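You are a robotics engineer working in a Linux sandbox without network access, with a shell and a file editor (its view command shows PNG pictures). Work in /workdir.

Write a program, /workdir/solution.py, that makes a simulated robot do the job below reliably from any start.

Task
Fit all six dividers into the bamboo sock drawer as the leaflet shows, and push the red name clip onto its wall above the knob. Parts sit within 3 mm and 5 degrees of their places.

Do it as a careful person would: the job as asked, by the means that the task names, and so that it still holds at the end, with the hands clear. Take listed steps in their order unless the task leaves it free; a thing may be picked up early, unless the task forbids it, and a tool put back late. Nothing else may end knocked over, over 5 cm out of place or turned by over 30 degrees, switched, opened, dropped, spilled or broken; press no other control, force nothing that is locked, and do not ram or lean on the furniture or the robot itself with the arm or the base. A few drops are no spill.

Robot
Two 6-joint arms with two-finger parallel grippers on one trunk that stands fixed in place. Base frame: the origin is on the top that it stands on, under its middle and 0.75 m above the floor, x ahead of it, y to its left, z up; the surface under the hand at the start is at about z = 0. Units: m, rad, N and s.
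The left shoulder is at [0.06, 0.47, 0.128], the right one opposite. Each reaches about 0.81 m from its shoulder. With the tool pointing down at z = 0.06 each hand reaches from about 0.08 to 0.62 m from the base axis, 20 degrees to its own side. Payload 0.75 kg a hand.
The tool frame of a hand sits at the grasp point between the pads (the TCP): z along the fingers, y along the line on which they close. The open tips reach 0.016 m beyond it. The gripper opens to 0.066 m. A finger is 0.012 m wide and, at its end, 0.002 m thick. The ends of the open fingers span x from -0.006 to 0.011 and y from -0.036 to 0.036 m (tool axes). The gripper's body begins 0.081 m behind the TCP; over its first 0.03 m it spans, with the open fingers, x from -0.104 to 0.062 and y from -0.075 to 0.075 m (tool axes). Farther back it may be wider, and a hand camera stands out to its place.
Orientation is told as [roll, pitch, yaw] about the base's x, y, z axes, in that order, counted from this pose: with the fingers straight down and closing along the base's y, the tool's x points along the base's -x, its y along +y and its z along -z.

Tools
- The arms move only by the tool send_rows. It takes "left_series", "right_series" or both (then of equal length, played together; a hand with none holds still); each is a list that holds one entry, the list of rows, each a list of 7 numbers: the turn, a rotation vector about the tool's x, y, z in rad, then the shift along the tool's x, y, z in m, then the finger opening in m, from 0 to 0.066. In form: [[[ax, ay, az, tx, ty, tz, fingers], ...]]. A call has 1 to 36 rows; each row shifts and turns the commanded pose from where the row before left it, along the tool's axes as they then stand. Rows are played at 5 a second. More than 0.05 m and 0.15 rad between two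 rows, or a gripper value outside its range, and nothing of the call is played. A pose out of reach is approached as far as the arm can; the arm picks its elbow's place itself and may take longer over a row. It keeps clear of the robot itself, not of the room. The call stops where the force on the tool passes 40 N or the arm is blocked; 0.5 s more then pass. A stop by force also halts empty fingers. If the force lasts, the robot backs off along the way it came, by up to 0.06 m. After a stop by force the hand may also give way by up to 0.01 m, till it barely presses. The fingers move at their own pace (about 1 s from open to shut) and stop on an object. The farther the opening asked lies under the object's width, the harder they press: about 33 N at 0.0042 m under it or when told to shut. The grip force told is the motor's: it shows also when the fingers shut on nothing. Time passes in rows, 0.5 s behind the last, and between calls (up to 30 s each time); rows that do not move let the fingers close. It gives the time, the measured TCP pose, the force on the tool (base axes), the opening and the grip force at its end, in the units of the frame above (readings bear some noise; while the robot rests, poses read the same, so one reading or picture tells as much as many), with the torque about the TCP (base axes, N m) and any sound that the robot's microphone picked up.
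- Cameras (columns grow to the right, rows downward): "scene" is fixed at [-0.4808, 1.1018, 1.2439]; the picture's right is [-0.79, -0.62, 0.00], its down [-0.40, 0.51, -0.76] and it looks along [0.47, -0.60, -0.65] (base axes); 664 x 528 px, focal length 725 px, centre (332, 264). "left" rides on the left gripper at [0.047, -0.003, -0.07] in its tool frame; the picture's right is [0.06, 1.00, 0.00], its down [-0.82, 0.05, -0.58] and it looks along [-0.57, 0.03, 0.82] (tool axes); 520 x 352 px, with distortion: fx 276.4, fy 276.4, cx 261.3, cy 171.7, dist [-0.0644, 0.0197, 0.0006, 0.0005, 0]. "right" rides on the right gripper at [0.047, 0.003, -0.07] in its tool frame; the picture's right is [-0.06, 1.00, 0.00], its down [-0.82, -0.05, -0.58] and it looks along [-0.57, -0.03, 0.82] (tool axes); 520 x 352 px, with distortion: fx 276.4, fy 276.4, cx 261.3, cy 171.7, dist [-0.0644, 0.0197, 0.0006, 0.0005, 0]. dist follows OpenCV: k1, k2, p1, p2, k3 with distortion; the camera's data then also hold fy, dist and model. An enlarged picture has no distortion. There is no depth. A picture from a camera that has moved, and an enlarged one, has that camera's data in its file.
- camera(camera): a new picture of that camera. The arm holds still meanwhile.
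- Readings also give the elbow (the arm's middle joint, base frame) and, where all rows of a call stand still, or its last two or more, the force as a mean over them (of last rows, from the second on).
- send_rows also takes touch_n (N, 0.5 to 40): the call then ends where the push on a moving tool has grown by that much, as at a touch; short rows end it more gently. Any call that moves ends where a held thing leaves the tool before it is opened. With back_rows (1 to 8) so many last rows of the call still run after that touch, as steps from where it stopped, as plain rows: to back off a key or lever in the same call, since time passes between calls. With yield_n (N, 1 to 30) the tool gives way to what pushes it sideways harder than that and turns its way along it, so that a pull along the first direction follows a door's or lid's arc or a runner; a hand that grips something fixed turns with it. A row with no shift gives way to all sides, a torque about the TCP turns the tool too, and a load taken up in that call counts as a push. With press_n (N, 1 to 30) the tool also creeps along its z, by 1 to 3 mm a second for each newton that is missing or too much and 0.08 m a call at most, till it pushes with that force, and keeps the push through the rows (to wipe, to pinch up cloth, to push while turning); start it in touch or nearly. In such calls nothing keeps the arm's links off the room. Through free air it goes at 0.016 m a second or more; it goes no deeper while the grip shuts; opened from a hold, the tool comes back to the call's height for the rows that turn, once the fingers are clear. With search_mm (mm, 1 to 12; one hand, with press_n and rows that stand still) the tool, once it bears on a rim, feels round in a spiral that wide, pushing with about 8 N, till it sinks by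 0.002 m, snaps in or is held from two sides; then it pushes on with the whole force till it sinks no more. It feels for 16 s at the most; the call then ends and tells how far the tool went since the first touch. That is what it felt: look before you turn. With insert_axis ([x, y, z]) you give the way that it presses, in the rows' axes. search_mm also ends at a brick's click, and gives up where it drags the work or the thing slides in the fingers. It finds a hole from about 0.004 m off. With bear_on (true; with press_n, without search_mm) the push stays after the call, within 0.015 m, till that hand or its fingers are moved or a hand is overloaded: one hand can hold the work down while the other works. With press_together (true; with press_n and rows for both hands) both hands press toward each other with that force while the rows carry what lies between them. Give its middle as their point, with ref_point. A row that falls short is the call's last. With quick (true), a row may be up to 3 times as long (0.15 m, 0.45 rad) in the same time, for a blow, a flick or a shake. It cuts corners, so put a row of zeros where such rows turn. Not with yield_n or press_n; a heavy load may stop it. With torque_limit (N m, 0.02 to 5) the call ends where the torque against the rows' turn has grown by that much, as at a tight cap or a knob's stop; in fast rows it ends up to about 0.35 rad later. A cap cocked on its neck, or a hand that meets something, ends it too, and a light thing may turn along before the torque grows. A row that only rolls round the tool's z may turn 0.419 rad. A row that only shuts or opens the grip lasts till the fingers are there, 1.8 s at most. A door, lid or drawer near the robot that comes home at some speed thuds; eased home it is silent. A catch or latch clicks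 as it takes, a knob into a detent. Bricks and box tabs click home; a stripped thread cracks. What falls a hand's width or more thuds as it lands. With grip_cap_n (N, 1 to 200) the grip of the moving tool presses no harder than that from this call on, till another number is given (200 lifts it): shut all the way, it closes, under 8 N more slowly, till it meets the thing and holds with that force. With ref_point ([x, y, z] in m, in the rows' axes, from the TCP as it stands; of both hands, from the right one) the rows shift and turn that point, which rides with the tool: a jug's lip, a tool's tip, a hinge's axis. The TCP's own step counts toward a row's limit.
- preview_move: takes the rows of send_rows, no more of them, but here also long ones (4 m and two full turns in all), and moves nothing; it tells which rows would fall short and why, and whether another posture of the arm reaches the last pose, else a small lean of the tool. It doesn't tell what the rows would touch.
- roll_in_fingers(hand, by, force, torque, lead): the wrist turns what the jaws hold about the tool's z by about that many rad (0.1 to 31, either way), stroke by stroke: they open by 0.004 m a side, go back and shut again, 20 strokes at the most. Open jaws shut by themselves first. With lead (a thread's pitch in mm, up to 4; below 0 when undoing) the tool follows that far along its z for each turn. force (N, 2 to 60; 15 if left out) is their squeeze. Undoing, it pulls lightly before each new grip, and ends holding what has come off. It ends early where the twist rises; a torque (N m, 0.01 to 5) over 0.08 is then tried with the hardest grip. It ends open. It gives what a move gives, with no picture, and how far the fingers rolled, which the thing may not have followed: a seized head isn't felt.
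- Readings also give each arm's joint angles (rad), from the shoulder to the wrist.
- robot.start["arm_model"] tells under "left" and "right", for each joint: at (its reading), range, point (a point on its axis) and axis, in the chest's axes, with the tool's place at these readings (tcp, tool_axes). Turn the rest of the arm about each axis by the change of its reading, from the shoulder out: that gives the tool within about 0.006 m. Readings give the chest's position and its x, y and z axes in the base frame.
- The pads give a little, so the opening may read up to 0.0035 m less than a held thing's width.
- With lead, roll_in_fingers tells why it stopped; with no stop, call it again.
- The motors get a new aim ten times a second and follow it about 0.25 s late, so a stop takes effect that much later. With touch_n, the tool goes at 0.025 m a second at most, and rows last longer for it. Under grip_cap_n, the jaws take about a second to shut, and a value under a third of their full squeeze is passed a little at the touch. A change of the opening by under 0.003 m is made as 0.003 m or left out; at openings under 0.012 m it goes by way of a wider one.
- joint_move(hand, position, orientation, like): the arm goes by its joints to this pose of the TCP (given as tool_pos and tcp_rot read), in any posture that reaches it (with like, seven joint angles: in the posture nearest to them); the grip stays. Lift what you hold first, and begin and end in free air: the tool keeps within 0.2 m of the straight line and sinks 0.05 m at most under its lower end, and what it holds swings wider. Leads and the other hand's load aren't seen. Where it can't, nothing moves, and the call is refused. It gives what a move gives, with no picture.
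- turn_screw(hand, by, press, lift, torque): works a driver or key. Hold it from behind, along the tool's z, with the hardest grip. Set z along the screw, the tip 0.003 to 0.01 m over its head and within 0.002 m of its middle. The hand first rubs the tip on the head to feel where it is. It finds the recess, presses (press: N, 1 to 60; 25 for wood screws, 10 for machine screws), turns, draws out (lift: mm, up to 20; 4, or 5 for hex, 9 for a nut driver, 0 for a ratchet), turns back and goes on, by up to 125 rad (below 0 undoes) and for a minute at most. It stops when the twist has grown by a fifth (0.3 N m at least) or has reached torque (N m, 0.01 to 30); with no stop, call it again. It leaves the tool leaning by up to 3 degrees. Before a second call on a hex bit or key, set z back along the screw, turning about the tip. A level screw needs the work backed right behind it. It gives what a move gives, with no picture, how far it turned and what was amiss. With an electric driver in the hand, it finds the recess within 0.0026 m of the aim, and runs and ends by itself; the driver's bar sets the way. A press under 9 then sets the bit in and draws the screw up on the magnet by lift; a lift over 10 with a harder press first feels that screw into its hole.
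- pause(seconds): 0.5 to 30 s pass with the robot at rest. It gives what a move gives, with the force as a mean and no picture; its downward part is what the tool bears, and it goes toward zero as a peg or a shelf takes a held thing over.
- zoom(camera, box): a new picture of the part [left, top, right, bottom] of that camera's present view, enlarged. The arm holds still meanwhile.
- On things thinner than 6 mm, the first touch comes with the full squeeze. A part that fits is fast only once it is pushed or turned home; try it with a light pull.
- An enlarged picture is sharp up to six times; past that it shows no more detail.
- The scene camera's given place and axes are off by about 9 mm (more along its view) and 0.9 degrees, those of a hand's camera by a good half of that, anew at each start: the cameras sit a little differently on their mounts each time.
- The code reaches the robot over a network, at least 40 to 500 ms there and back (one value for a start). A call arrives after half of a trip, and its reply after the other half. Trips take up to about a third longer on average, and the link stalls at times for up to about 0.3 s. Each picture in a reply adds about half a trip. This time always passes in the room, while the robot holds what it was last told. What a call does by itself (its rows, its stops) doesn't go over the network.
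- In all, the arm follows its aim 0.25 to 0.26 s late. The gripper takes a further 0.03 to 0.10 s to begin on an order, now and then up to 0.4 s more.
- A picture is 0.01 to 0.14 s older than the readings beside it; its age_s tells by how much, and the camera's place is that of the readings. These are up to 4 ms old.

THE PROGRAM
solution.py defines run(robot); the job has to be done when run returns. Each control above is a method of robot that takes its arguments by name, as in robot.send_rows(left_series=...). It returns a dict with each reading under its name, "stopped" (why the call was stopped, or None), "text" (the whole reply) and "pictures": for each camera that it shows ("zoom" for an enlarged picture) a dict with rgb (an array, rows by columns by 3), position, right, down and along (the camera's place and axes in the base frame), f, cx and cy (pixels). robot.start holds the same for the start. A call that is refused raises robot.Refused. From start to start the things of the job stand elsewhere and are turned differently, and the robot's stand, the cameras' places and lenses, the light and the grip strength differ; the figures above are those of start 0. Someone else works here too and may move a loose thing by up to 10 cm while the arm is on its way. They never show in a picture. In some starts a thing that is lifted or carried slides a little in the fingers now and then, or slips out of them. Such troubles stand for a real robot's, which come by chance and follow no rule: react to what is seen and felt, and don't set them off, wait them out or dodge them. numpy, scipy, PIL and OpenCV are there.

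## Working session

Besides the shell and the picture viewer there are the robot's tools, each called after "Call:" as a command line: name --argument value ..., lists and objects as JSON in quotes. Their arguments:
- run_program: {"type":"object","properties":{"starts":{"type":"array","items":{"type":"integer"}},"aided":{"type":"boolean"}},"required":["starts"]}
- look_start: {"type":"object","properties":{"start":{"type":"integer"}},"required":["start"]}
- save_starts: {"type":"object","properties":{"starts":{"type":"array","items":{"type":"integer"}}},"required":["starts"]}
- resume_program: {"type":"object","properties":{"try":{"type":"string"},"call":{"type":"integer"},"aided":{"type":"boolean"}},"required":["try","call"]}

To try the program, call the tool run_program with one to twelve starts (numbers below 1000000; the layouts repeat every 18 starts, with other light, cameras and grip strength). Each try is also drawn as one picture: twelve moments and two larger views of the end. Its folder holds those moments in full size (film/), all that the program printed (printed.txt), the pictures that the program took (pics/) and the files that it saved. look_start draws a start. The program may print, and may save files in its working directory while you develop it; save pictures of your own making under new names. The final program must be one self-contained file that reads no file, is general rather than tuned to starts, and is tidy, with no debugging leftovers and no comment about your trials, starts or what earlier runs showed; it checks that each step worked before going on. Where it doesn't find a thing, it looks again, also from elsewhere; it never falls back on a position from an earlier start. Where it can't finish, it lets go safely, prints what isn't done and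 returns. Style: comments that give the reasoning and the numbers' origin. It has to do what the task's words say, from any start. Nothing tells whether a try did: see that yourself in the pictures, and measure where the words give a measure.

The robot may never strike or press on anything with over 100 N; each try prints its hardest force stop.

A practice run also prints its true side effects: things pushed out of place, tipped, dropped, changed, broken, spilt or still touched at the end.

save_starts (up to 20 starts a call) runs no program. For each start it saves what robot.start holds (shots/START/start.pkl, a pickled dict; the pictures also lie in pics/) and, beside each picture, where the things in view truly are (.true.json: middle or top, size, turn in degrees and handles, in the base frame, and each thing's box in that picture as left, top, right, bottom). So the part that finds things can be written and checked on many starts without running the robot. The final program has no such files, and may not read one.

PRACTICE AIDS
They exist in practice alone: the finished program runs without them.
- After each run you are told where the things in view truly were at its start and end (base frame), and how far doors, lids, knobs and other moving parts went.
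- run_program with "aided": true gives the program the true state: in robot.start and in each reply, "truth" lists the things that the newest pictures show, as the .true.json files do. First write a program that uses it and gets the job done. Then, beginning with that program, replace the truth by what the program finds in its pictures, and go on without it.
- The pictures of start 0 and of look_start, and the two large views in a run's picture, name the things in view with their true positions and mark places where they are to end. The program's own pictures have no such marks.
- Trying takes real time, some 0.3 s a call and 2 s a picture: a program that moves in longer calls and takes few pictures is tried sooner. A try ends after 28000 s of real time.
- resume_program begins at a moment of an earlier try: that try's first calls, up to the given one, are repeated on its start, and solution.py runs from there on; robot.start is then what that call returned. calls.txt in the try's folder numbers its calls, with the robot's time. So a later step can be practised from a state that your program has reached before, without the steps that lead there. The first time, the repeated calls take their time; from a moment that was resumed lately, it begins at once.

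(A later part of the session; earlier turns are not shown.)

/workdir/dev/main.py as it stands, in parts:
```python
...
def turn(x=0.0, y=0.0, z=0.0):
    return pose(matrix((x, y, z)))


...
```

Call:
run_program --starts '[36,37,38,39,40,41,42,46,48,49,52,53]'

```text
start 36: the program ran to its end; ended at 1242 s after 627 calls; force stops 0; side effects: none; picture: runs/016_start36/film.png
truly, at the start (base frame, m): bamboo sock drawer middle [0.397, 0.11, 0.045], turned -90.0 degrees; long divider middle [0.392, 0.39, 0.038], turned 0.0 degrees; long divider middle [0.392, 0.335, 0.038], turned 0.0 degrees; short divider middle [0.352, -0.115, 0.038], turned 0.0 degrees; short divider middle [0.352, -0.16, 0.038], turned 0.0 degrees; short divider middle [0.352, -0.205, 0.038], turned 0.0 degrees; short divider middle [0.352, -0.25, 0.038], turned 0.0 degrees; red name clip middle [0.433, 0.49, 0.022], turned -99.0 degrees; grey work board middle [0.392, 0.11, 0.01], turned -90.0 degrees; sock drawer leaflet middle [0.704, 0.11, 0.133], turned -90.0 degrees; base tier left door middle [0.326, 0.581, 0.121], turned to 0.0 degrees (shut 0.0, open 150.0)
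truly, at the end (base frame, m): bamboo sock drawer middle [0.397, 0.11, 0.045], turned -90.0 degrees; long divider middle [0.374, 0.11, 0.05], turned -90.0 degrees; long divider middle [0.438, 0.11, 0.05], turned 90.0 degrees; short divider middle [0.407, 0.203, 0.05], turned 180.0 degrees; short divider middle [0.407, 0.141, 0.05], turned 0.0 degrees; short divider middle [0.406, 0.079, 0.05], turned 0.0 degrees; short divider middle [0.407, 0.016, 0.05], turned 180.0 degrees; red name clip middle [0.307, 0.112, 0.071], turned -90.0 degrees; base tier left door middle [0.326, 0.581, 0.121], turned to 0.0 degrees (shut 0.0, open 150.0); sponge middle [0.26, -0.57, 0.016]; base tier door frame middle [0.435, 0.581, 0.096], turned to 90.0 degrees (shut 0.0, open 90.0); grey work board middle [0.392, 0.11, 0.01], turned -90.0 degrees; base tier right door middle [0.544, 0.58, 0.121], turned to 0.0 degrees (shut 0.0, open 150.0)
truly, parts that move: base tier left door turns from 0 (shut) to 150 (open) degrees: 0 at the start, 0 to 0 on the way, 0 at the end; base tier door frame turns from 0 (shut) to 90 (open) degrees: 90 at the start, 90 to 90 on the way, 90 at the end; base tier right door turns from 0 (shut) to 150 (open) degrees: 0 at the start, 0 to 0 on the way, 0 at the end; base tier left side panel turns from 0 (shut) to 90 (open) degrees: 90 at the start, 90 to 90 on the way, 90 at the end; base tier front snap bead slides from 0 (shut) to 4 (open) mm: 0 at the start, 0 to 0 on the way, 0 at the end
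short divider: row 1 steps farther than a row can; nothing moved
short divider: it slipped out of the right hand
short divider: it slipped out of the right hand

start 37: the program ran to its end; ended at 906 s after 499 calls; force stops 0; side effects: none; picture: runs/016_start37/film.png
truly, at the start (base frame, m): bamboo sock drawer middle [0.355, 0.091, 0.045], turned -149.0 degrees; long divider middle [0.392, 0.39, 0.038], turned 0.0 degrees; long divider middle [0.392, 0.335, 0.038], turned 0.0 degrees; short divider middle [0.352, -0.115, 0.038], turned 0.0 degrees; short divider middle [0.352, -0.16, 0.038], turned 0.0 degrees; short divider middle [0.352, -0.205, 0.038], turned 0.0 degrees; short divider middle [0.352, -0.25, 0.038], turned 0.0 degrees; red name clip middle [0.361, 0.453, 0.022], turned 120.0 degrees; grey work board middle [0.392, 0.11, 0.01], turned -90.0 degrees; sock drawer leaflet middle [0.709, 0.126, 0.133], turned -91.0 degrees
truly, at the end (base frame, m): bamboo sock drawer middle [0.355, 0.092, 0.045], turned -149.0 degrees; long divider middle [0.377, 0.055, 0.05], turned 31.0 degrees; long divider middle [0.343, 0.11, 0.05], turned -149.0 degrees; short divider middle [0.44, 0.132, 0.05], turned -59.0 degrees; short divider middle [0.386, 0.099, 0.05], turned 121.0 degrees; short divider middle [0.334, 0.067, 0.05], turned -59.0 degrees; short divider middle [0.28, 0.035, 0.05], turned -59.0 degrees; red name clip middle [0.308, 0.168, 0.071], turned -149.0 degrees; base tier left door middle [0.324, 0.585, 0.121], turned to 0.0 degrees (shut 0.0, open 150.0); sponge middle [0.26, -0.57, 0.016]; base tier front snap bead middle [0.433, 0.588, 0.217], slid to 0.0 (shut 0.0, open 0.004); base tier door frame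 middle [0.433, 0.586, 0.096], turned to 90.0 degrees (shut 0.0, open 90.0); grey work board middle [0.392, 0.11, 0.01], turned -90.0 degrees; base tier right door middle [0.542, 0.585, 0.121], turned to 0.0 degrees (shut 0.0, open 150.0)
truly, parts that move: base tier front snap bead slides from 0 (shut) to 4 (open) mm: 0 at the start, 0 to 0 on the way, 0 at the end; base tier door frame turns from 0 (shut) to 90 (open) degrees: 90 at the start, 90 to 90 on the way, 90 at the end; base tier right door turns from 0 (shut) to 150 (open) degrees: 0 at the start, 0 to 0 on the way, 0 at the end; base tier left door turns from 0 (shut) to 150 (open) degrees: 0 at the start, 0 to 0 on the way, 0 at the end; base tier left side panel turns from 0 (shut) to 90 (open) degrees: 90 at the start, 90 to 90 on the way, 90 at the end

start 38: the program ran to its end; ended at 837 s after 443 calls; force stops 0; side effects: none; picture: runs/016_start38/film.png
truly, at the start (base frame, m): bamboo sock drawer middle [0.364, 0.107, 0.045], turned -110.0 degrees; long divider middle [0.392, 0.39, 0.038], turned 0.0 degrees; long divider middle [0.392, 0.335, 0.038], turned 0.0 degrees; short divider middle [0.352, -0.115, 0.038], turned 0.0 degrees; short divider middle [0.352, -0.16, 0.038], turned 0.0 degrees; short divider middle [0.352, -0.205, 0.038], turned 0.0 degrees; short divider middle [0.352, -0.25, 0.038], turned 0.0 degrees; red name clip middle [0.468, 0.482, 0.022], turned 160.0 degrees; grey work board middle [0.392, 0.11, 0.01], turned -90.0 degrees; sock drawer leaflet middle [0.704, 0.11, 0.133], turned -90.0 degrees; base tier left door middle [0.331, 0.587, 0.121], turned to 0.0 degrees (shut 0.0, open 150.0); base tier front snap bead middle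 [0.44, 0.589, 0.217], slid to 0.0 (shut 0.0, open 0.004)
truly, at the end (base frame, m): bamboo sock drawer middle [0.364, 0.107, 0.045], turned -110.0 degrees; long divider middle [0.343, 0.114, 0.05], turned -110.0 degrees; long divider middle [0.404, 0.093, 0.05], turned 70.0 degrees; short divider middle [0.405, 0.192, 0.05], turned 160.0 degrees; short divider middle [0.384, 0.132, 0.05], turned -19.0 degrees; short divider middle [0.363, 0.074, 0.05], turned -20.0 degrees; short divider middle [0.342, 0.015, 0.05], turned -20.0 degrees; red name clip middle [0.28, 0.136, 0.071], turned 70.0 degrees; base tier left door middle [0.331, 0.587, 0.121], turned to 0.0 degrees (shut 0.0, open 150.0); base tier front snap bead middle [0.44, 0.589, 0.217], slid to 0.0 (shut 0.0, open 0.004); sponge middle [0.26, -0.57, 0.016]; base tier door frame middle [0.44, 0.587, 0.096], turned to 90.0 degrees (shut 0.0, open 90.0); grey work board middle [0.392, 0.11, 0.01], turned -90.0 degrees; base tier right door middle [0.549, 0.587, 0.121], turned to 0.0 degrees (shut 0.0, open 150.0)
truly, parts that move: base tier left door turns from 0 (shut) to 150 (open) degrees: 0 at the start, 0 to 0 on the way, 0 at the end; base tier front snap bead slides from 0 (shut) to 4 (open) mm: 0 at the start, 0 to 0 on the way, 0 at the end; base tier door frame turns from 0 (shut) to 90 (open) degrees: 90 at the start, 90 to 90 on the way, 90 at the end; base tier right door turns from 0 (shut) to 150 (open) degrees: 0 at the start, 0 to 0 on the way, 0 at the end; base tier left side panel turns from 0 (shut) to 90 (open) degrees: 90 at the start, 90 to 90 on the way, 90 at the end

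start 39: the program ran to its end; ended at 721 s after 430 calls; force stops 0; side effects: none; picture: runs/016_start39/film.png
truly, at the start (base frame, m): bamboo sock drawer middle [0.371, 0.121, 0.045], turned -7.0 degrees; long divider middle [0.392, 0.39, 0.038], turned 0.0 degrees; long divider middle [0.392, 0.335, 0.038], turned 0.0 degrees; short divider middle [0.352, -0.115, 0.038], turned 0.0 degrees; short divider middle [0.352, -0.16, 0.038], turned 0.0 degrees; short divider middle [0.352, -0.205, 0.038], turned 0.0 degrees; short divider middle [0.352, -0.25, 0.038], turned 0.0 degrees; red name clip middle [0.356, 0.455, 0.022], turned -102.0 degrees; grey work board middle [0.392, 0.11, 0.01], turned -90.0 degrees; base tier left door middle [0.271, 0.576, 0.121], turned to 0.0 degrees (shut 0.0, open 150.0); base tier door frame middle [0.38, 0.577, 0.096], turned to 90.0 degrees (shut 0.0, open 90.0); sock drawer leaflet middle [0.711, 0.136, 0.133], turned -92.0 degrees; base tier right door middle [0.489, 0.578, 0.121], turned to 0.0 degrees (shut 0.0, open 150.0)
truly, at the end (base frame, m): bamboo sock drawer middle [0.371, 0.121, 0.045], turned -7.0 degrees; long divider middle [0.376, 0.163, 0.05], turned -7.0 degrees; long divider middle [0.368, 0.1, 0.05], turned 173.0 degrees; short divider middle [0.28, 0.143, 0.05], turned -97.0 degrees; short divider middle [0.341, 0.136, 0.05], turned -97.0 degrees; short divider middle [0.403, 0.128, 0.05], turned 83.0 degrees; short divider middle [0.464, 0.12, 0.05], turned -97.0 degrees; red name clip middle [0.359, 0.032, 0.071], turned -8.0 degrees; base tier left door middle [0.271, 0.576, 0.121], turned to 0.0 degrees (shut 0.0, open 150.0); sponge middle [0.26, -0.57, 0.016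]; base tier door frame middle [0.38, 0.577, 0.096], turned to 90.0 degrees (shut 0.0, open 90.0); grey work board middle [0.392, 0.11, 0.01], turned -90.0 degrees; base tier right door middle [0.489, 0.578, 0.121], turned to 0.0 degrees (shut 0.0, open 150.0)
truly, parts that move: base tier left door turns from 0 (shut) to 150 (open) degrees: 0 at the start, 0 to 0 on the way, 0 at the end; base tier door frame turns from 0 (shut) to 90 (open) degrees: 90 at the start, 90 to 90 on the way, 90 at the end; base tier right door turns from 0 (shut) to 150 (open) degrees: 0 at the start, 0 to 0 on the way, 0 at the end; base tier front snap bead slides from 0 (shut) to 4 (open) mm: 0 at the start, 0 to 0 on the way, 0 at the end; base tier right side panel turns from 0 (shut) to 90 (open) degrees: 90 at the start, 90 to 90 on the way, 90 at the end; base tier left side panel turns from 0 (shut) to 90 (open) degrees: 90 at the start, 90 to 90 on the way, 90 at the end

start 40: the program ran to its end; ended at 743 s after 423 calls; force stops 0; side effects: none; picture: runs/016_start40/film.png
truly, at the start (base frame, m): bamboo sock drawer middle [0.353, 0.159, 0.045], turned 164.0 degrees; long divider middle [0.392, 0.39, 0.038], turned 0.0 degrees; long divider middle [0.392, 0.335, 0.038], turned 0.0 degrees; short divider middle [0.352, -0.115, 0.038], turned 0.0 degrees; short divider middle [0.352, -0.16, 0.038], turned 0.0 degrees; short divider middle [0.352, -0.205, 0.038], turned 0.0 degrees; short divider middle [0.352, -0.25, 0.038], turned 0.0 degrees; red name clip middle [0.415, 0.49, 0.022], turned -55.0 degrees; grey work board middle [0.392, 0.11, 0.01], turned -90.0 degrees; base tier left door middle [0.331, 0.587, 0.121], turned to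 0.0 degrees (shut 0.0, open 150.0); base tier front snap bead middle [0.44, 0.589, 0.217], slid to 0.0 (shut 0.0, open 0.004); sock drawer leaflet middle [0.714, 0.103, 0.133], turned -90.0 degrees; base tier door frame middle [0.44, 0.587, 0.096], turned to 90.0 degrees (shut 0.0, open 90.0)
truly, at the end (base frame, m): bamboo sock drawer middle [0.352, 0.158, 0.045], turned 164.0 degrees; long divider middle [0.341, 0.117, 0.05], turned -16.0 degrees; long divider middle [0.358, 0.179, 0.05], turned -16.0 degrees; short divider middle [0.261, 0.174, 0.05], turned -106.0 degrees; short divider middle [0.32, 0.156, 0.05], turned -106.0 degrees; short divider middle [0.379, 0.139, 0.05], turned -106.0 degrees; short divider middle [0.438, 0.122, 0.05], turned 74.0 degrees; red name clip middle [0.376, 0.245, 0.071], turned -16.0 degrees; base tier left door middle [0.331, 0.587, 0.121], turned to 0.0 degrees (shut 0.0, open 150.0); sponge middle [0.26, -0.57, 0.016]; base tier front snap bead middle [0.44, 0.589, 0.217], slid to 0.0 (shut 0.0, open 0.004); grey work board middle [0.392, 0.11, 0.01], turned -90.0 degrees; base tier door frame middle [0.44, 0.587, 0.096], turned to 90.0 degrees (shut 0.0, open 90.0); base tier right door middle [0.549, 0.587, 0.121], turned to 0.0 degrees (shut 0.0, open 150.0)
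truly, parts that move: base tier left door turns from 0 (shut) to 150 (open) degrees: 0 at the start, 0 to 0 on the way, 0 at the end; base tier front snap bead slides from 0 (shut) to 4 (open) mm: 0 at the start, 0 to 0 on the way, 0 at the end; base tier door frame turns from 0 (shut) to 90 (open) degrees: 90 at the start, 90 to 90 on the way, 90 at the end; spray bottle trigger turns from 0 (shut) to 20 (open) degrees: -0 at the start, -0 to -0 on the way, -0 at the end; base tier right door turns from 0 (shut) to 150 (open) degrees: 0 at the start, 0 to 0 on the way, 0 at the end; base tier left side panel turns from 0 (shut) to 90 (open) degrees: 90 at the start, 90 to 90 on the way, 90 at the end

start 41: the program ran to its end; ended at 2052 s after 869 calls; force stops 0; side effects: none; picture: runs/016_start41/film.png
truly, at the start (base frame, m): bamboo sock drawer middle [0.413, 0.15, 0.045], turned -81.0 degrees; long divider middle [0.392, 0.44, 0.038], turned 0.0 degrees; long divider middle [0.392, 0.385, 0.038], turned 0.0 degrees; short divider middle [0.352, -0.065, 0.038], turned 0.0 degrees; short divider middle [0.352, -0.11, 0.038], turned 0.0 degrees; short divider middle [0.352, -0.155, 0.038], turned 0.0 degrees; short divider middle [0.352, -0.2, 0.038], turned 0.0 degrees; red name clip middle [0.426, 0.476, 0.022], turned -13.0 degrees; grey work board middle [0.392, 0.16, 0.01], turned -90.0 degrees; base tier left door middle [0.314, 0.632, 0.121], turned to 0.0 degrees (shut 0.0, open 150.0); base tier door frame middle [0.423, 0.631, 0.096], turned to 90.0 degrees (shut 0.0, open 90.0); base tier right door middle [0.532, 0.629, 0.121], turned to 0.0 degrees (shut 0.0, open 150.0); sock drawer leaflet middle [0.711,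 0.183, 0.133], turned -91.0 degrees
truly, at the end (base frame, m): bamboo sock drawer middle [0.413, 0.15, 0.045], turned -81.0 degrees; long divider middle [0.454, 0.157, 0.05], turned -81.0 degrees; long divider middle [0.391, 0.147, 0.05], turned 99.0 degrees; short divider middle [0.437, 0.061, 0.05], turned -171.0 degrees; short divider middle [0.407, 0.243, 0.05], turned -171.0 degrees; short divider middle [0.418, 0.182, 0.05], turned 9.0 degrees; short divider middle [0.428, 0.121, 0.05], turned -171.0 degrees; red name clip middle [0.325, 0.135, 0.071], turned -80.0 degrees; sponge middle [0.26, -0.52, 0.016]; grey work board middle [0.392, 0.16, 0.01], turned -90.0 degrees; base tier left door middle [0.314, 0.632, 0.121], turned to 0.0 degrees (shut 0.0, open 150.0); base tier door frame middle [0.423, 0.631, 0.096], turned to 90.0 degrees (shut 0.0, open 90.0); base tier right door middle [0.532, 0.629, 0.121], turned to 0.0 degrees (shut 0.0, open 150.0)
truly, parts that move: base tier left door turns from 0 (shut) to 150 (open) degrees: 0 at the start, 0 to 0 on the way, 0 at the end; base tier door frame turns from 0 (shut) to 90 (open) degrees: 90 at the start, 90 to 90 on the way, 90 at the end; base tier right door turns from 0 (shut) to 150 (open) degrees: 0 at the start, 0 to 0 on the way, 0 at the end; spray bottle trigger turns from 0 (shut) to 20 (open) degrees: -0 at the start, -0 to -0 on the way, -0 at the end; base tier front snap bead slides from 0 (shut) to 4 (open) mm: 0 at the start, 0 to 0 on the way, 0 at the end; base tier left side panel turns from 0 (shut) to 90 (open) degrees: 90 at the start, 90 to 90 on the way, 90 at the end; base tier right side panel turns from 0 (shut) to 90 (open) degrees: 90 at the start, 90 to 90 on the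 way, 90 at the end
long divider: it does not seem to sit in its place
short divider: it slipped out of the left hand
short divider: it slipped out of the right hand
short divider: no hand gets at it
short divider: no hand gets at it
short divider: no hand gets at it
short divider: no hand gets at it
short divider: no hand gets at it
short divider: no hand gets at it

start 42: the program ran to its end; ended at 1011 s after 497 calls; force stops 0; side effects: none; picture: runs/016_start42/film.png
truly, at the start (base frame, m): bamboo sock drawer middle [0.397, 0.16, 0.045], turned -90.0 degrees; long divider middle [0.392, 0.44, 0.038], turned 0.0 degrees; long divider middle [0.392, 0.385, 0.038], turned 0.0 degrees; short divider middle [0.352, -0.065, 0.038], turned 0.0 degrees; short divider middle [0.352, -0.11, 0.038], turned 0.0 degrees; short divider middle [0.352, -0.155, 0.038], turned 0.0 degrees; short divider middle [0.352, -0.2, 0.038], turned 0.0 degrees; red name clip middle [0.472, 0.513, 0.022], turned 166.0 degrees; grey work board middle [0.392, 0.16, 0.01], turned -90.0 degrees; sock drawer leaflet middle [0.71, 0.157, 0.133], turned -91.0 degrees
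truly, at the end (base frame, m): bamboo sock drawer middle [0.316, 0.167, 0.045], turned -89.0 degrees; long divider middle [0.358, 0.167, 0.05], turned -90.0 degrees; long divider middle [0.294, 0.167, 0.05], turned 90.0 degrees; short divider middle [0.326, 0.26, 0.05], turned 1.0 degrees; short divider middle [0.326, 0.197, 0.05], turned -179.0 degrees; short divider middle [0.326, 0.135, 0.05], turned -179.0 degrees; short divider middle [0.326, 0.075, 0.05], turned 1.0 degrees; red name clip middle [0.226, 0.165, 0.071], turned -89.0 degrees; sponge middle [0.26, -0.52, 0.016]; grey work board middle [0.392, 0.16, 0.01], turned -90.0 degrees; base tier left door middle [0.331, 0.637, 0.121], turned to 0.0 degrees (shut 0.0, open 150.0); base tier door frame middle [0.44, 0.637, 0.096], turned to 90.0 degrees (shut 0.0, open 90.0)
truly, parts that move: spray bottle trigger turns from 0 (shut) to 20 (open) degrees: -0 at the start, -0 to -0 on the way, -0 at the end; base tier front snap bead slides from 0 (shut) to 4 (open) mm: 0 at the start, 0 to 0 on the way, 0 at the end; base tier left door turns from 0 (shut) to 150 (open) degrees: 0 at the start, 0 to 0 on the way, 0 at the end; base tier door frame turns from 0 (shut) to 90 (open) degrees: 90 at the start, 90 to 90 on the way, 90 at the end; base tier right door turns from 0 (shut) to 150 (open) degrees: 0 at the start, 0 to 0 on the way, 0 at the end; base tier left side panel turns from 0 (shut) to 90 (open) degrees: 90 at the start, 90 to 90 on the way, 90 at the end; base tier right side panel turns from 0 (shut) to 90 (open) degrees: 90 at the start, 90 to 90 on the way, 90 at the end
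long divider: the drawer is not where it should be

start 46: the program ran to its end; ended at 791 s after 447 calls; force stops 0; side effects: none; picture: runs/016_start46/film.png
truly, at the start (base frame, m): bamboo sock drawer middle [0.364, 0.105, 0.045], turned -173.0 degrees; long divider middle [0.392, 0.39, 0.038], turned 0.0 degrees; long divider middle [0.392, 0.335, 0.038], turned 0.0 degrees; short divider middle [0.352, -0.115, 0.038], turned 0.0 degrees; short divider middle [0.352, -0.16, 0.038], turned 0.0 degrees; short divider middle [0.352, -0.205, 0.038], turned 0.0 degrees; short divider middle [0.352, -0.25, 0.038], turned 0.0 degrees; red name clip middle [0.453, 0.53, 0.022], turned 135.0 degrees; grey work board middle [0.392, 0.11, 0.01], turned -90.0 degrees; base tier left door middle [0.331, 0.587, 0.121], turned to 0.0 degrees (shut 0.0, open 150.0); sock drawer leaflet middle [0.707, 0.063, 0.133], turned -90.0 degrees
truly, at the end (base frame, m): bamboo sock drawer middle [0.364, 0.105, 0.045], turned -173.0 degrees; long divider middle [0.369, 0.062, 0.05], turned 7.0 degrees; long divider middle [0.361, 0.126, 0.05], turned -173.0 degrees; short divider middle [0.458, 0.107, 0.05], turned 97.0 degrees; short divider middle [0.397, 0.098, 0.05], turned -83.0 degrees; short divider middle [0.335, 0.09, 0.05], turned -82.0 degrees; short divider middle [0.273, 0.082, 0.05], turned -82.0 degrees; red name clip middle [0.353, 0.194, 0.071], turned -173.0 degrees; base tier left door middle [0.331, 0.587, 0.121], turned to 0.0 degrees (shut 0.0, open 150.0); grey work board middle [0.392, 0.11, 0.01], turned -90.0 degrees; base tier door frame middle [0.44, 0.587, 0.096], turned to 90.0 degrees (shut 0.0, open 90.0); base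 tier right door middle [0.549, 0.587, 0.121], turned to 0.0 degrees (shut 0.0, open 150.0)
truly, parts that move: base tier left door turns from 0 (shut) to 150 (open) degrees: 0 at the start, 0 to 0 on the way, 0 at the end; base tier door frame turns from 0 (shut) to 90 (open) degrees: 90 at the start, 90 to 90 on the way, 90 at the end; base tier right door turns from 0 (shut) to 150 (open) degrees: 0 at the start, 0 to 0 on the way, 0 at the end; base tier left side panel turns from 0 (shut) to 90 (open) degrees: 90 at the start, 90 to 90 on the way, 90 at the end; base tier right side panel turns from 0 (shut) to 90 (open) degrees: 90 at the start, 90 to 90 on the way, 90 at the end

start 48: the program ran to its end; ended at 1043 s after 511 calls; force stops 0; side effects: none; picture: runs/016_start48/film.png
truly, at the start (base frame, m): bamboo sock drawer middle [0.339, 0.147, 0.045], turned -156.0 degrees; long divider middle [0.392, 0.39, 0.038], turned 0.0 degrees; long divider middle [0.392, 0.335, 0.038], turned 0.0 degrees; short divider middle [0.352, -0.115, 0.038], turned 0.0 degrees; short divider middle [0.352, -0.16, 0.038], turned 0.0 degrees; short divider middle [0.352, -0.205, 0.038], turned 0.0 degrees; short divider middle [0.352, -0.25, 0.038], turned 0.0 degrees; red name clip middle [0.437, 0.495, 0.022], turned 37.0 degrees; grey work board middle [0.392, 0.11, 0.01], turned -90.0 degrees; base tier left door middle [0.323, 0.577, 0.121], turned to 0.0 degrees (shut 0.0, open 150.0); sock drawer leaflet middle [0.705, 0.182, 0.133], turned -90.0 degrees; base tier door frame middle [0.432, 0.577, 0.096], turned to 90.0 degrees (shut 0.0, open 90.0)
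truly, at the end (base frame, m): bamboo sock drawer middle [0.339, 0.147, 0.045], turned -156.0 degrees; long divider middle [0.331, 0.166, 0.05], turned -156.0 degrees; long divider middle [0.357, 0.108, 0.05], turned -156.0 degrees; short divider middle [0.429, 0.175, 0.05], turned -66.0 degrees; short divider middle [0.372, 0.15, 0.05], turned -66.0 degrees; short divider middle [0.316, 0.125, 0.05], turned 114.0 degrees; short divider middle [0.259, 0.099, 0.05], turned -66.0 degrees; red name clip middle [0.304, 0.229, 0.071], turned -157.0 degrees; base tier left door middle [0.323, 0.577, 0.121], turned to 0.0 degrees (shut 0.0, open 150.0); sponge middle [0.26, -0.57, 0.016]; base tier door frame middle [0.432, 0.577, 0.096], turned to 90.0 degrees (shut 0.0, open 90.0); grey work board middle [0.392, 0.11, 0.01], turned -90.0 degrees; base tier right door middle [0.541, 0.576, 0.121], turned to 0.0 degrees (shut 0.0, open 150.0)
truly, parts that move: base tier left door turns from 0 (shut) to 150 (open) degrees: 0 at the start, 0 to 0 on the way, 0 at the end; base tier door frame turns from 0 (shut) to 90 (open) degrees: 90 at the start, 90 to 90 on the way, 90 at the end; spray bottle trigger turns from 0 (shut) to 20 (open) degrees: -0 at the start, -0 to -0 on the way, -0 at the end; base tier right door turns from 0 (shut) to 150 (open) degrees: 0 at the start, 0 to 0 on the way, 0 at the end; base tier left side panel turns from 0 (shut) to 90 (open) degrees: 90 at the start, 90 to 90 on the way, 90 at the end; base tier right side panel turns from 0 (shut) to 90 (open) degrees: 90 at the start, 90 to 90 on the way, 90 at the end; base tier front snap bead slides from 0 (shut) to 4 (open) mm: 0 at the start, 0 to 0 on the way, 0 at the end
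name clip: the name clip is not where it should be

start 49: the program ran to its end; ended at 868 s after 469 calls; force stops 0; side effects: none; picture: runs/016_start49/film.png
truly, at the start (base frame, m): bamboo sock drawer middle [0.344, 0.109, 0.045], turned -160.0 degrees; long divider middle [0.392, 0.39, 0.038], turned 0.0 degrees; long divider middle [0.392, 0.335, 0.038], turned 0.0 degrees; short divider middle [0.352, -0.115, 0.038], turned 0.0 degrees; short divider middle [0.352, -0.16, 0.038], turned 0.0 degrees; short divider middle [0.352, -0.205, 0.038], turned 0.0 degrees; short divider middle [0.352, -0.25, 0.038], turned 0.0 degrees; red name clip middle [0.45, 0.432, 0.022], turned 61.0 degrees; grey work board middle [0.392, 0.11, 0.01], turned -90.0 degrees; base tier left door middle [0.315, 0.587, 0.121], turned to 0.0 degrees (shut 0.0, open 150.0); sock drawer leaflet middle [0.713, 0.074, 0.133], turned -89.0 degrees
truly, at the end (base frame, m): bamboo sock drawer middle [0.344, 0.109, 0.045], turned -160.0 degrees; long divider middle [0.358, 0.069, 0.05], turned -160.0 degrees; long divider middle [0.336, 0.129, 0.05], turned 20.0 degrees; short divider middle [0.435, 0.131, 0.05], turned -70.0 degrees; short divider middle [0.377, 0.11, 0.05], turned -70.0 degrees; short divider middle [0.318, 0.089, 0.05], turned -70.0 degrees; short divider middle [0.26, 0.067, 0.05], turned 110.0 degrees; red name clip middle [0.314, 0.193, 0.071], turned -160.0 degrees; base tier left door middle [0.315, 0.587, 0.121], turned to 0.0 degrees (shut 0.0, open 150.0); sponge middle [0.26, -0.57, 0.016]; base tier door frame middle [0.424, 0.588, 0.096], turned to 90.0 degrees (shut 0.0, open 90.0); grey work board middle [0.392,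 0.11, 0.01], turned -90.0 degrees; base tier right door middle [0.533, 0.587, 0.121], turned to 0.0 degrees (shut 0.0, open 150.0)
truly, parts that move: base tier left door turns from 0 (shut) to 150 (open) degrees: 0 at the start, 0 to 0 on the way, 0 at the end; base tier front snap bead slides from 0 (shut) to 4 (open) mm: 0 at the start, 0 to 0 on the way, 0 at the end; spray bottle trigger turns from 0 (shut) to 20 (open) degrees: -0 at the start, -0 to -0 on the way, -0 at the end; base tier door frame turns from 0 (shut) to 90 (open) degrees: 90 at the start, 90 to 90 on the way, 90 at the end; base tier right door turns from 0 (shut) to 150 (open) degrees: 0 at the start, 0 to 0 on the way, 0 at the end; base tier left side panel turns from 0 (shut) to 90 (open) degrees: 90 at the start, 90 to 90 on the way, 90 at the end; base tier right side panel turns from 0 (shut) to 90 (open) degrees: 90 at the start, 90 to 90 on the way, 90 at the end

start 52: the program ran to its end; ended at 1099 s after 490 calls; force stops 0; side effects: none; picture: runs/016_start52/film.png
truly, at the start (base frame, m): bamboo sock drawer middle [0.389, 0.127, 0.045], turned -152.0 degrees; long divider middle [0.392, 0.39, 0.038], turned 0.0 degrees; long divider middle [0.392, 0.335, 0.038], turned 0.0 degrees; short divider middle [0.352, -0.115, 0.038], turned 0.0 degrees; short divider middle [0.352, -0.16, 0.038], turned 0.0 degrees; short divider middle [0.352, -0.205, 0.038], turned 0.0 degrees; short divider middle [0.352, -0.25, 0.038], turned 0.0 degrees; red name clip middle [0.474, 0.449, 0.022], turned -113.0 degrees; grey work board middle [0.392, 0.11, 0.01], turned -90.0 degrees; base tier left door middle [0.342, 0.579, 0.121], turned to 0.0 degrees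 (shut 0.0, open 150.0); sock drawer leaflet middle [0.704, 0.11, 0.133], turned -90.0 degrees; base tier door frame middle [0.451, 0.58, 0.096], turned to 90.0 degrees (shut 0.0, open 90.0)
truly, at the end (base frame, m): bamboo sock drawer middle [0.389, 0.127, 0.045], turned -152.0 degrees; long divider middle [0.409, 0.089, 0.05], turned -152.0 degrees; long divider middle [0.379, 0.146, 0.05], turned -152.0 degrees; short divider middle [0.476, 0.162, 0.05], turned -62.0 degrees; short divider middle [0.421, 0.133, 0.05], turned 118.0 degrees; short divider middle [0.367, 0.104, 0.05], turned -62.0 degrees; short divider middle [0.312, 0.073, 0.05], turned -62.0 degrees; red name clip middle [0.347, 0.206, 0.071], turned 28.0 degrees; base tier left door middle [0.342, 0.579, 0.121], turned to 0.0 degrees (shut 0.0, open 150.0); sponge middle [0.26, -0.57, 0.016]; grey work board middle [0.392, 0.11, 0.01], turned -90.0 degrees; base tier door frame middle [0.451, 0.58, 0.096], turned to 90.0 degrees (shut 0.0, open 90.0); base tier right door middle [0.56, 0.58, 0.121], turned to 0.0 degrees (shut 0.0, open 150.0)
truly, parts that move: base tier left door turns from 0 (shut) to 150 (open) degrees: 0 at the start, 0 to 0 on the way, 0 at the end; base tier door frame turns from 0 (shut) to 90 (open) degrees: 90 at the start, 90 to 90 on the way, 90 at the end; base tier front snap bead slides from 0 (shut) to 4 (open) mm: 0 at the start, 0 to 0 on the way, 0 at the end; spray bottle trigger turns from 0 (shut) to 20 (open) degrees: -0 at the start, -0 to -0 on the way, -0 at the end; base tier right door turns from 0 (shut) to 150 (open) degrees: 0 at the start, 0 to 0 on the way, 0 at the end; base tier left side panel turns from 0 (shut) to 90 (open) degrees: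 90 at the start, 90 to 90 on the way, 90 at the end; base tier right side panel turns from 0 (shut) to 90 (open) degrees: 90 at the start, 90 to 90 on the way, 90 at the end
long divider: it slipped out of the left hand

start 53: the program ran to its end; ended at 836 s after 501 calls; force stops 0; side effects: none; picture: runs/016_start53/film.png
truly, at the start (base frame, m): bamboo sock drawer middle [0.35, 0.084, 0.045], turned -88.0 degrees; long divider middle [0.392, 0.34, 0.038], turned 0.0 degrees; long divider middle [0.392, 0.285, 0.038], turned 0.0 degrees; short divider middle [0.352, -0.165, 0.038], turned 0.0 degrees; short divider middle [0.352, -0.21, 0.038], turned 0.0 degrees; short divider middle [0.352, -0.255, 0.038], turned 0.0 degrees; short divider middle [0.352, -0.3, 0.038], turned 0.0 degrees; red name clip middle [0.387, 0.45, 0.022], turned 150.0 degrees; grey work board middle [0.392, 0.06, 0.01], turned -90.0 degrees; sponge middle [0.26, -0.62, 0.016]; spray bottle middle [0.53, -0.815, 0.135], turned -10.0 degrees; sock drawer leaflet middle [0.71, 0.029, 0.133], turned -89.0 degrees; marker pen middle [0.35, -0.82, 0.009], turned -15.0 degrees; base tier left door middle [0.33, 0.536, 0.121], turned to 0.0 degrees (shut 0.0, open 150.0)
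truly, at the end (base frame, m): bamboo sock drawer middle [0.35, 0.084, 0.045], turned -88.0 degrees; long divider middle [0.393, 0.085, 0.05], turned -88.0 degrees; long divider middle [0.329, 0.083, 0.05], turned 92.0 degrees; short divider middle [0.357, 0.177, 0.05], turned 2.0 degrees; short divider middle [0.36, 0.115, 0.05], turned -178.0 degrees; short divider middle [0.362, 0.053, 0.05], turned 2.0 degrees; short divider middle [0.365, -0.009, 0.05], turned 2.0 degrees; red name clip middle [0.261, 0.081, 0.071], turned -88.0 degrees; base tier left door middle [0.33, 0.536, 0.121], turned to 0.0 degrees (shut 0.0, open 150.0); base tier door frame middle [0.439, 0.541, 0.096], turned to 90.0 degrees (shut 0.0, open 90.0); sponge middle [0.26, -0.62, 0.016]; grey work board middle [0.392, 0.06, 0.01], turned -90.0 degrees; base tier right door middle [0.548, 0.546, 0.121], turned to 0.0 degrees (shut 0.0, open 150.0); base tier left side panel middle [0.196, 0.732, 0.122], turned to 90.0 degrees (shut 0.0, open 90.0)
truly, parts that move: base tier left door turns from 0 (shut) to 150 (open) degrees: 0 at the start, 0 to 0 on the way, 0 at the end; base tier door frame turns from 0 (shut) to 90 (open) degrees: 90 at the start, 90 to 90 on the way, 90 at the end; base tier right door turns from 0 (shut) to 150 (open) degrees: 0 at the start, 0 to 0 on the way, 0 at the end; base tier left side panel turns from 0 (shut) to 90 (open) degrees: 90 at the start, 90 to 90 on the way, 90 at the end; base tier front snap bead slides from 0 (shut) to 4 (open) mm: 0 at the start, 0 to 0 on the way, 0 at the end
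```

```bash
cd /workdir && cat > dev/check.py <<'E'
"""stdin lines: start dx dy dyaw cx cy cyaw  -> clip offset along/across the wall (mm), turn."""
import sys,numpy as np
for l in sys.stdin:
    if not l.strip(): continue
    s,dx,dy,yaw,cx,cy,cyaw=map(float,l.split()); a=np.radians(yaw); d=np.array([cx-dx,cy-dy])*1000
    print(int(s),'along %.1f across %.1f turn %.0f'%(d@[np.cos(a),np.sin(a)],d@[-np.sin(a),np.cos(a)]+89.7,(cyaw-yaw+90)%180-90))
E
python3 dev/check.py <<'E'
36 .397 .11 -90 .307 .112 -90
37 .355 .092 -149 .308 .168 -149
38 .364 .107 -110 .28 .136 70
39 .371 .121 -7 .359 .032 -8
40 .352 .158 164 .376 .245 -16
41 .413 .15 -81 .325 .135 -80
42 .316 .167 -89 .226 .165 -89
46 .364 .105 -173 .353 .194 -173
48 .339 .147 -156 .304 .229 -157
49 .344 .109 -160 .314 .193 -160
52 .389 .127 -152 .347 .206 28
53 .35 .084 -88 .261 .081 -88
E
grep -n "==\|TROUBLE\|add \|stock\|moved" runs/016_start36/log.txt | cut -c1-170
```

```text
36 along -2.0 across -0.3 turn 0
37 along 1.1 across 0.3 turn 0
38 along 1.5 across 0.8 turn 0
39 along -1.1 across -0.1 turn -1
40 along 0.9 across -0.5 turn 0
41 along 1.0 across 0.4 turn 1
42 along 0.4 across -0.3 turn 0
46 along 0.1 across 0.0 turn 0
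48 along -1.4 across 0.6 turn -1
49 along -0.5 across 0.5 turn 0
52 along -0.0 across 0.2 turn 0
53 along -0.1 across 0.6 turn 0
1:[38|6] add short divider 0.97 [ 336.2 -161.    37.5] [-1.4 -0.  -0.3]
2:[38|6] add short divider 0.95 [ 336.  -114.9   37.5] [ -0.   -0.5 179.7]
3:[38|6] add short divider 0.94 [ 335.7 -205.    37.5] [-0.1 -0.  -0.3]
4:[38|6] add short divider 0.91 [ 335.4 -250.1   37.5] [  0.    0.1 179.6]
5:[38|7] add long divider 0.82 [378.9 334.5  37.5] [ -0.   -0.4 179.7]
6:[38|8] add long divider 0.76 [377.7 390.1  37.5] [ 1.5 -0.  -0.3]
7:[38|8] add name clip 0.93 [421.7 489.2  21.5] [ 0.1  0.1 80.5]
25:[38|30] stock [0.88, 0.99, 0.96, 0.89, 0.94, 0.92, 0.83, 0.86, 0.77]
27:[38|33] == long divider left takes [x0 z52 dir [   0    0 -100] cl y c-] fit 
34:[49|34] == long divider left has [x-1 z52 dir [  0   0 -99] cl y c-] fit 
77:[101|44] == long divider left takes [x0 z52 dir [   0    0 -100] cl y c-] fit 
84:[110|45] == long divider left has [x0 z51 dir [  0   0 -99] cl y c-] fit 
120:[143|67] == short divider right takes [x89 z51 dir [-86   0 -50] cl y c-] pass [x0 z52 dir [   0    0 -100] cl y c-]
126:[150|71] TROUBLE row 1 steps farther than a row can; nothing moved
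140:[189|77] stock [0.85, 0.97, 0.94, 0.93, 0.96, 0.94, 0.81, 0.79, 0.78]
142:[189|78] == short divider right takes [x89 z51 dir [-86   0 -50] cl y c-] pass [x0 z52 dir [   0    0 -100] cl y c-]
149:[199|80] == short divider right has [x89 z51 dir [-86   0 -50] cl y c-] pass [x0 z52 dir [   0    0 -100] cl y c-]
163:[224|85] == short divider left has [x1 z52 dir [  0   0 -99] cl y c-] fit 
196:[262|98] == short divider right takes [x-89 z51 dir [ 86   0 -50] cl y c+] pass [x0 z52 dir [   0    0 -100] cl y c-]
203:[273|99] == short divider right has [x-89 z52 dir [ 86   0 -50] cl y c+] pass [x0 z52 dir [   0    0 -100] cl y c-]
218:[293|109] == short divider left has [x-0 z51 dir [  0   0 -99] cl y c-] fit 
255:[331|137] == short divider right takes [x-89 z51 dir [ 86   0 -50] cl y c+] pass [x0 z52 dir [   0    0 -100] cl y c-]
262:[340|138] == short divider right has [x-89 z51 dir [ 86   0 -50] cl y c+] pass [x0 z52 dir [   0    0 -100] cl y c-]
277:[360|142] == short divider left has [x-1 z51 dir [  0   0 -99] cl y c-] fit 
311:[395|154] == short divider right takes [x65 z52 dir [-17   0 -98] cl y c-] fit 
318:[409|154] TROUBLE it slipped out of the right hand
334:[450|176] stock [0.82, 0.97, 0.83, 0.84, 0.86, 0.29, 0.78, 0.76, 0.77]
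335:[450|209] add short divider 0.93 [ 329.9 -277.1   18.3] [105.1  -0.3  -0.2]
337:[450|210] == short divider right takes [x0 z29 dir [   0 -100    0] cl z c-] pass [x63 z52 dir [   0    0 -100] cl y c-]
344:[461|210] TROUBLE it slipped out of the right hand
357:[501|216] stock [0.82, 0.98, 0.83, 0.84, 0.84, 0.83, 0.79, 0.77, 0.92]
359:[501|217] == short divider right takes [x0 z29 dir [   0 -100    0] cl z c-] pass [x63 z52 dir [   0    0 -100] cl y c-]
366:[515|218] == short divider right has [x0 z29 dir [  0 -99   0] cl z c-] pass [x63 z52 dir [   0    0 -100] cl y c-]
380:[533|219] == short divider left has [x62 z53 dir [ -1   0 -99] cl y c-] fit 
413:[566|228] == name clip left takes [x-2 z28 dir [ 17   0 -98] cl y c+] fit 
420:[574|229] == name clip left has [x-2 z28 dir [ 17   0 -98] cl y c+] fit 
```

```bash
cd /workdir && grep -n "==\|TROUBLE\|add \|stock\|moved" runs/016_start41/log.txt | cut -c1-170; echo; grep -n "==\|TROUBLE\|add \|stock\|moved" runs/016_start52/log.txt | cut -c1-170 | head -28
```

```text
1:[38|6] add short divider 0.89 [357.3 -54.1  37.5] [-0.6  0.   0.8]
2:[38|6] add short divider 0.91 [357.3 -98.6  37.5] [   0.    -0.1 -179.3]
3:[38|6] add short divider 0.91 [ 357.7 -143.6   37.5] [-0.1 -0.   0.7]
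4:[38|6] add short divider 0.88 [ 358.7 -188.7   37.6] [   0.    -0.  -179.2]
5:[38|7] add long divider 0.84 [392.1 395.8  37.4] [  -0.1   -0.1 -179.3]
6:[38|8] add long divider 0.8 [391.  450.8  37.5] [0.4 0.  0.8]
7:[38|8] add name clip 0.64 [424.7 487.2  21.5] [ -0.   -0.1 168.7]
25:[38|30] stock [0.9, 0.96, 0.89, 0.88, 0.9, 0.91, 0.86, 0.85]
26:[38|30] add name clip 0.77 [424.5 487.6  21.9] [ -0.    0.  168.3]
28:[38|32] == long divider left takes [x0 z52 dir [   0    0 -100] cl y c-] fit 
35:[49|33] == long divider left has [x-1 z51 dir [ -1   0 -99] cl y c-] fit 
69:[81|48] TROUBLE it does not seem to sit in its place
85:[120|86] stock [0.89, 0.96, 0.91, 0.9, 0.91, 0.94, 0.86, 0.84, 0.71]
87:[120|88] == long divider left takes [x0 z52 dir [   0    0 -100] cl y c-] fit 
94:[128|88] == long divider left has [x1 z51 dir [  0   0 -99] cl y c-] fit 
127:[165|106] == short divider left takes [x-66 z51 dir [ 34   0 -93] cl y c+] fit 
135:[177|106] TROUBLE it slipped out of the left hand
150:[218|145] stock [0.86, 0.95, 0.17, 0.59, 0.91, 0.94, 0.85, 0.8, 0.82]
151:[218|153] add short divider 0.73 [521.9 239.6  37.5] [ -0.   -0.  100.1]
153:[218|154] == short divider right takes [x89 z51 dir [-86   0 -50] cl y c-] pass [x0 z52 dir [   0    0 -100] cl y c-]
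162:[229|156] == short divider right has [x88 z51 dir [-86   0 -49] cl y c-] pass [x0 z52 dir [   0    0 -100] cl y c-]
177:[249|162] == short divider left has [x1 z51 dir [  0   0 -99] cl y c-] fit 
218:[291|182] == short divider right takes [x-89 z51 dir [ 86   0 -50] cl y c+] pass [x0 z52 dir [   0    0 -100] cl y c-]
225:[301|182] == short divider right has [x-89 z50 dir [ 86   0 -50] cl y c+] pass [x0 z52 dir [   0    0 -100] cl y c-]
240:[321|186] == short divider left has [x-1 z51 dir [  0   0 -99] cl y c-] fit 
284:[361|206] == short divider right takes [x89 z51 dir [-86   0 -50] cl y c-] pass [x0 z52 dir [   0    0 -100] cl y c-]
291:[372|206] TROUBLE it slipped out of the right hand
307:[413|228] stock [0.83, 0.95, 0.82, 0.83, 0.93, 0.77, 0.78, 0.83, 0.68]
309:[413|230] == short divider right takes [x89 z51 dir [-86   0 -50] cl y c-] pass [x0 z52 dir [   0    0 -100] cl y c-]
316:[424|231] == short divider right has [x88 z50 dir [-86   0 -50] cl y c-] pass [x0 z52 dir [   0    0 -100] cl y c-]
330:[442|234] == short divider left has [x1 z50 dir [  0   0 -99] cl y c-] fit 
374:[492|255] TROUBLE no hand gets at it
388:[531|283] stock [0.83, 0.95, 0.81, 0.83, 0.83, 0.76, 0.77, 0.83, 0.71]
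390:[531|285] TROUBLE no hand gets at it
404:[570|291] stock [0.83, 0.94, 0.8, 0.86, 0.81, 0.8, 0.81, 0.84, 0.88]
406:[570|293] TROUBLE no hand gets at it
420:[609|323] stock [0.83, 0.95, 0.8, 0.87, 0.83, 0.8, 0.82, 0.84, 0.63]
422:[609|324] TROUBLE no hand gets at it
436:[648|354] stock [0.83, 0.95, 0.81, 0.86, 0.83, 0.79, 0.82, 0.85, 0.67]
438:[648|355] TROUBLE no hand gets at it
452:[686|384] stock [0.83, 0.95, 0.83, 0.86, 0.82, 0.78, 0.82, 0.83, 0.58]
454:[686|385] TROUBLE no hand gets at it
470:[725|413] stock [0.83, 0.95, 0.81, 0.86, 0.81, 0.79, 0.81, 0.81, 0.62]
471:[725|452] add short divider 0.79 [351.5 -80.5  22. ] [90.   0.7  0.7]
473:[725|454] == short divider right takes [x-5 z29 dir [ 49 -86   0] cl z c+] pass [x63 z52 dir [   0    0 -100] cl y c-]
480:[734|455] == short divider right has [x-5 z29 dir [ 49 -86   0] cl z c+] pass [x63 z52 dir [   0    0 -100] cl y c-]
494:[752|457] == short divider left has [x63 z52 dir [  0   0 -99] cl y c-] fit 
537:[807|473] == name clip left takes [x0 z28 dir [   0    0 -100] cl y c+] fit 
544:[819|473] == name clip left has [x-1 z29 dir [  0   0 -99] cl y c+] fit 

1:[38|6] add short divider 0.9 [ 352.9 -101.6   37.5] [-0.7  0.   0.2]
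2:[38|6] add short divider 0.89 [ 352.8 -190.9   37.5] [ 0.1 -0.   0.3]
3:[38|6] add short divider 0.93 [ 352.8 -146.1   37.5] [   0.    -0.1 -179.8]
4:[38|7] add short divider 0.85 [ 353.2 -236.3   37.5] [-0.1 -0.   0.3]
5:[38|7] add long divider 0.91 [392.2 348.1  37.4] [  -0.1   -0.  -179.8]
6:[38|8] add long divider 0.82 [392.4 402.8  37.4] [  -0.1    1.1 -179.8]
7:[38|8] add name clip 0.64 [473.2 462.   21.5] [  -0.1    0.1 -113.9]
25:[38|29] stock [0.91, 0.96, 0.87, 0.92, 0.91, 0.91, 0.86, 0.87]
26:[38|45] add name clip 0.68 [473.3 462.9  22.2] [  -2.5    0.8 -113.3]
28:[38|46] == long divider left takes [x0 z52 dir [   0    0 -100] cl y c-] fit 
35:[49|47] TROUBLE it slipped out of the left hand
49:[91|52] stock [0.91, 0.96, 0.88, 0.87, 0.89, 0.91, 0.86, 0.86, 0.75]
51:[91|54] == long divider left takes [x0 z52 dir [   0    0 -100] cl y c-] fit 
58:[100|55] == long divider left has [x0 z52 dir [  0   0 -99] cl y c-] fit 
91:[134|64] == long divider left takes [x0 z52 dir [   0    0 -100] cl y c-] fit 
98:[144|65] == long divider left has [x0 z52 dir [  0   0 -99] cl y c-] fit 
131:[173|75] == short divider right takes [x-89 z51 dir [ 86   0 -50] cl y c-] pass [x0 z52 dir [   0    0 -100] cl y c-]
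138:[182|78] == short divider right has [x-89 z51 dir [ 86   0 -50] cl y c-] pass [x0 z52 dir [   0    0 -100] cl y c-]
153:[199|82] == short divider left has [x-0 z52 dir [  0   0 -99] cl y c-] fit 
186:[227|91] == short divider right takes [x89 z51 dir [-86   0 -50] cl y c-] pass [x0 z52 dir [   0    0 -100] cl y c-]
193:[239|92] == short divider right has [x89 z51 dir [-86   0 -50] cl y c-] pass [x0 z52 dir [   0    0 -100] cl y c-]
207:[262|95] == short divider left has [x1 z54 dir [  0   0 -99] cl y c-] fit 
245:[299|107] == short divider right takes [x-89 z51 dir [ 86   0 -50] cl y c+] pass [x0 z52 dir [   0    0 -100] cl y c-]
252:[310|107] == short divider right has [x-89 z51 dir [ 86   0 -50] cl y c+] pass [x0 z52 dir [   0    0 -100] cl y c-]
267:[330|112] == short divider left has [x-0 z52 dir [  0   0 -99] cl y c-] fit 
305:[374|124] == short divider right takes [x3 z51 dir [-34   0 -93] cl y c-] fit 
312:[383|125] == short divider right has [x4 z52 dir [-34   0 -93] cl y c-] fit 
346:[415|134] == name clip left takes [x0 z28 dir [   0    0 -100] cl y c-] fit 
```

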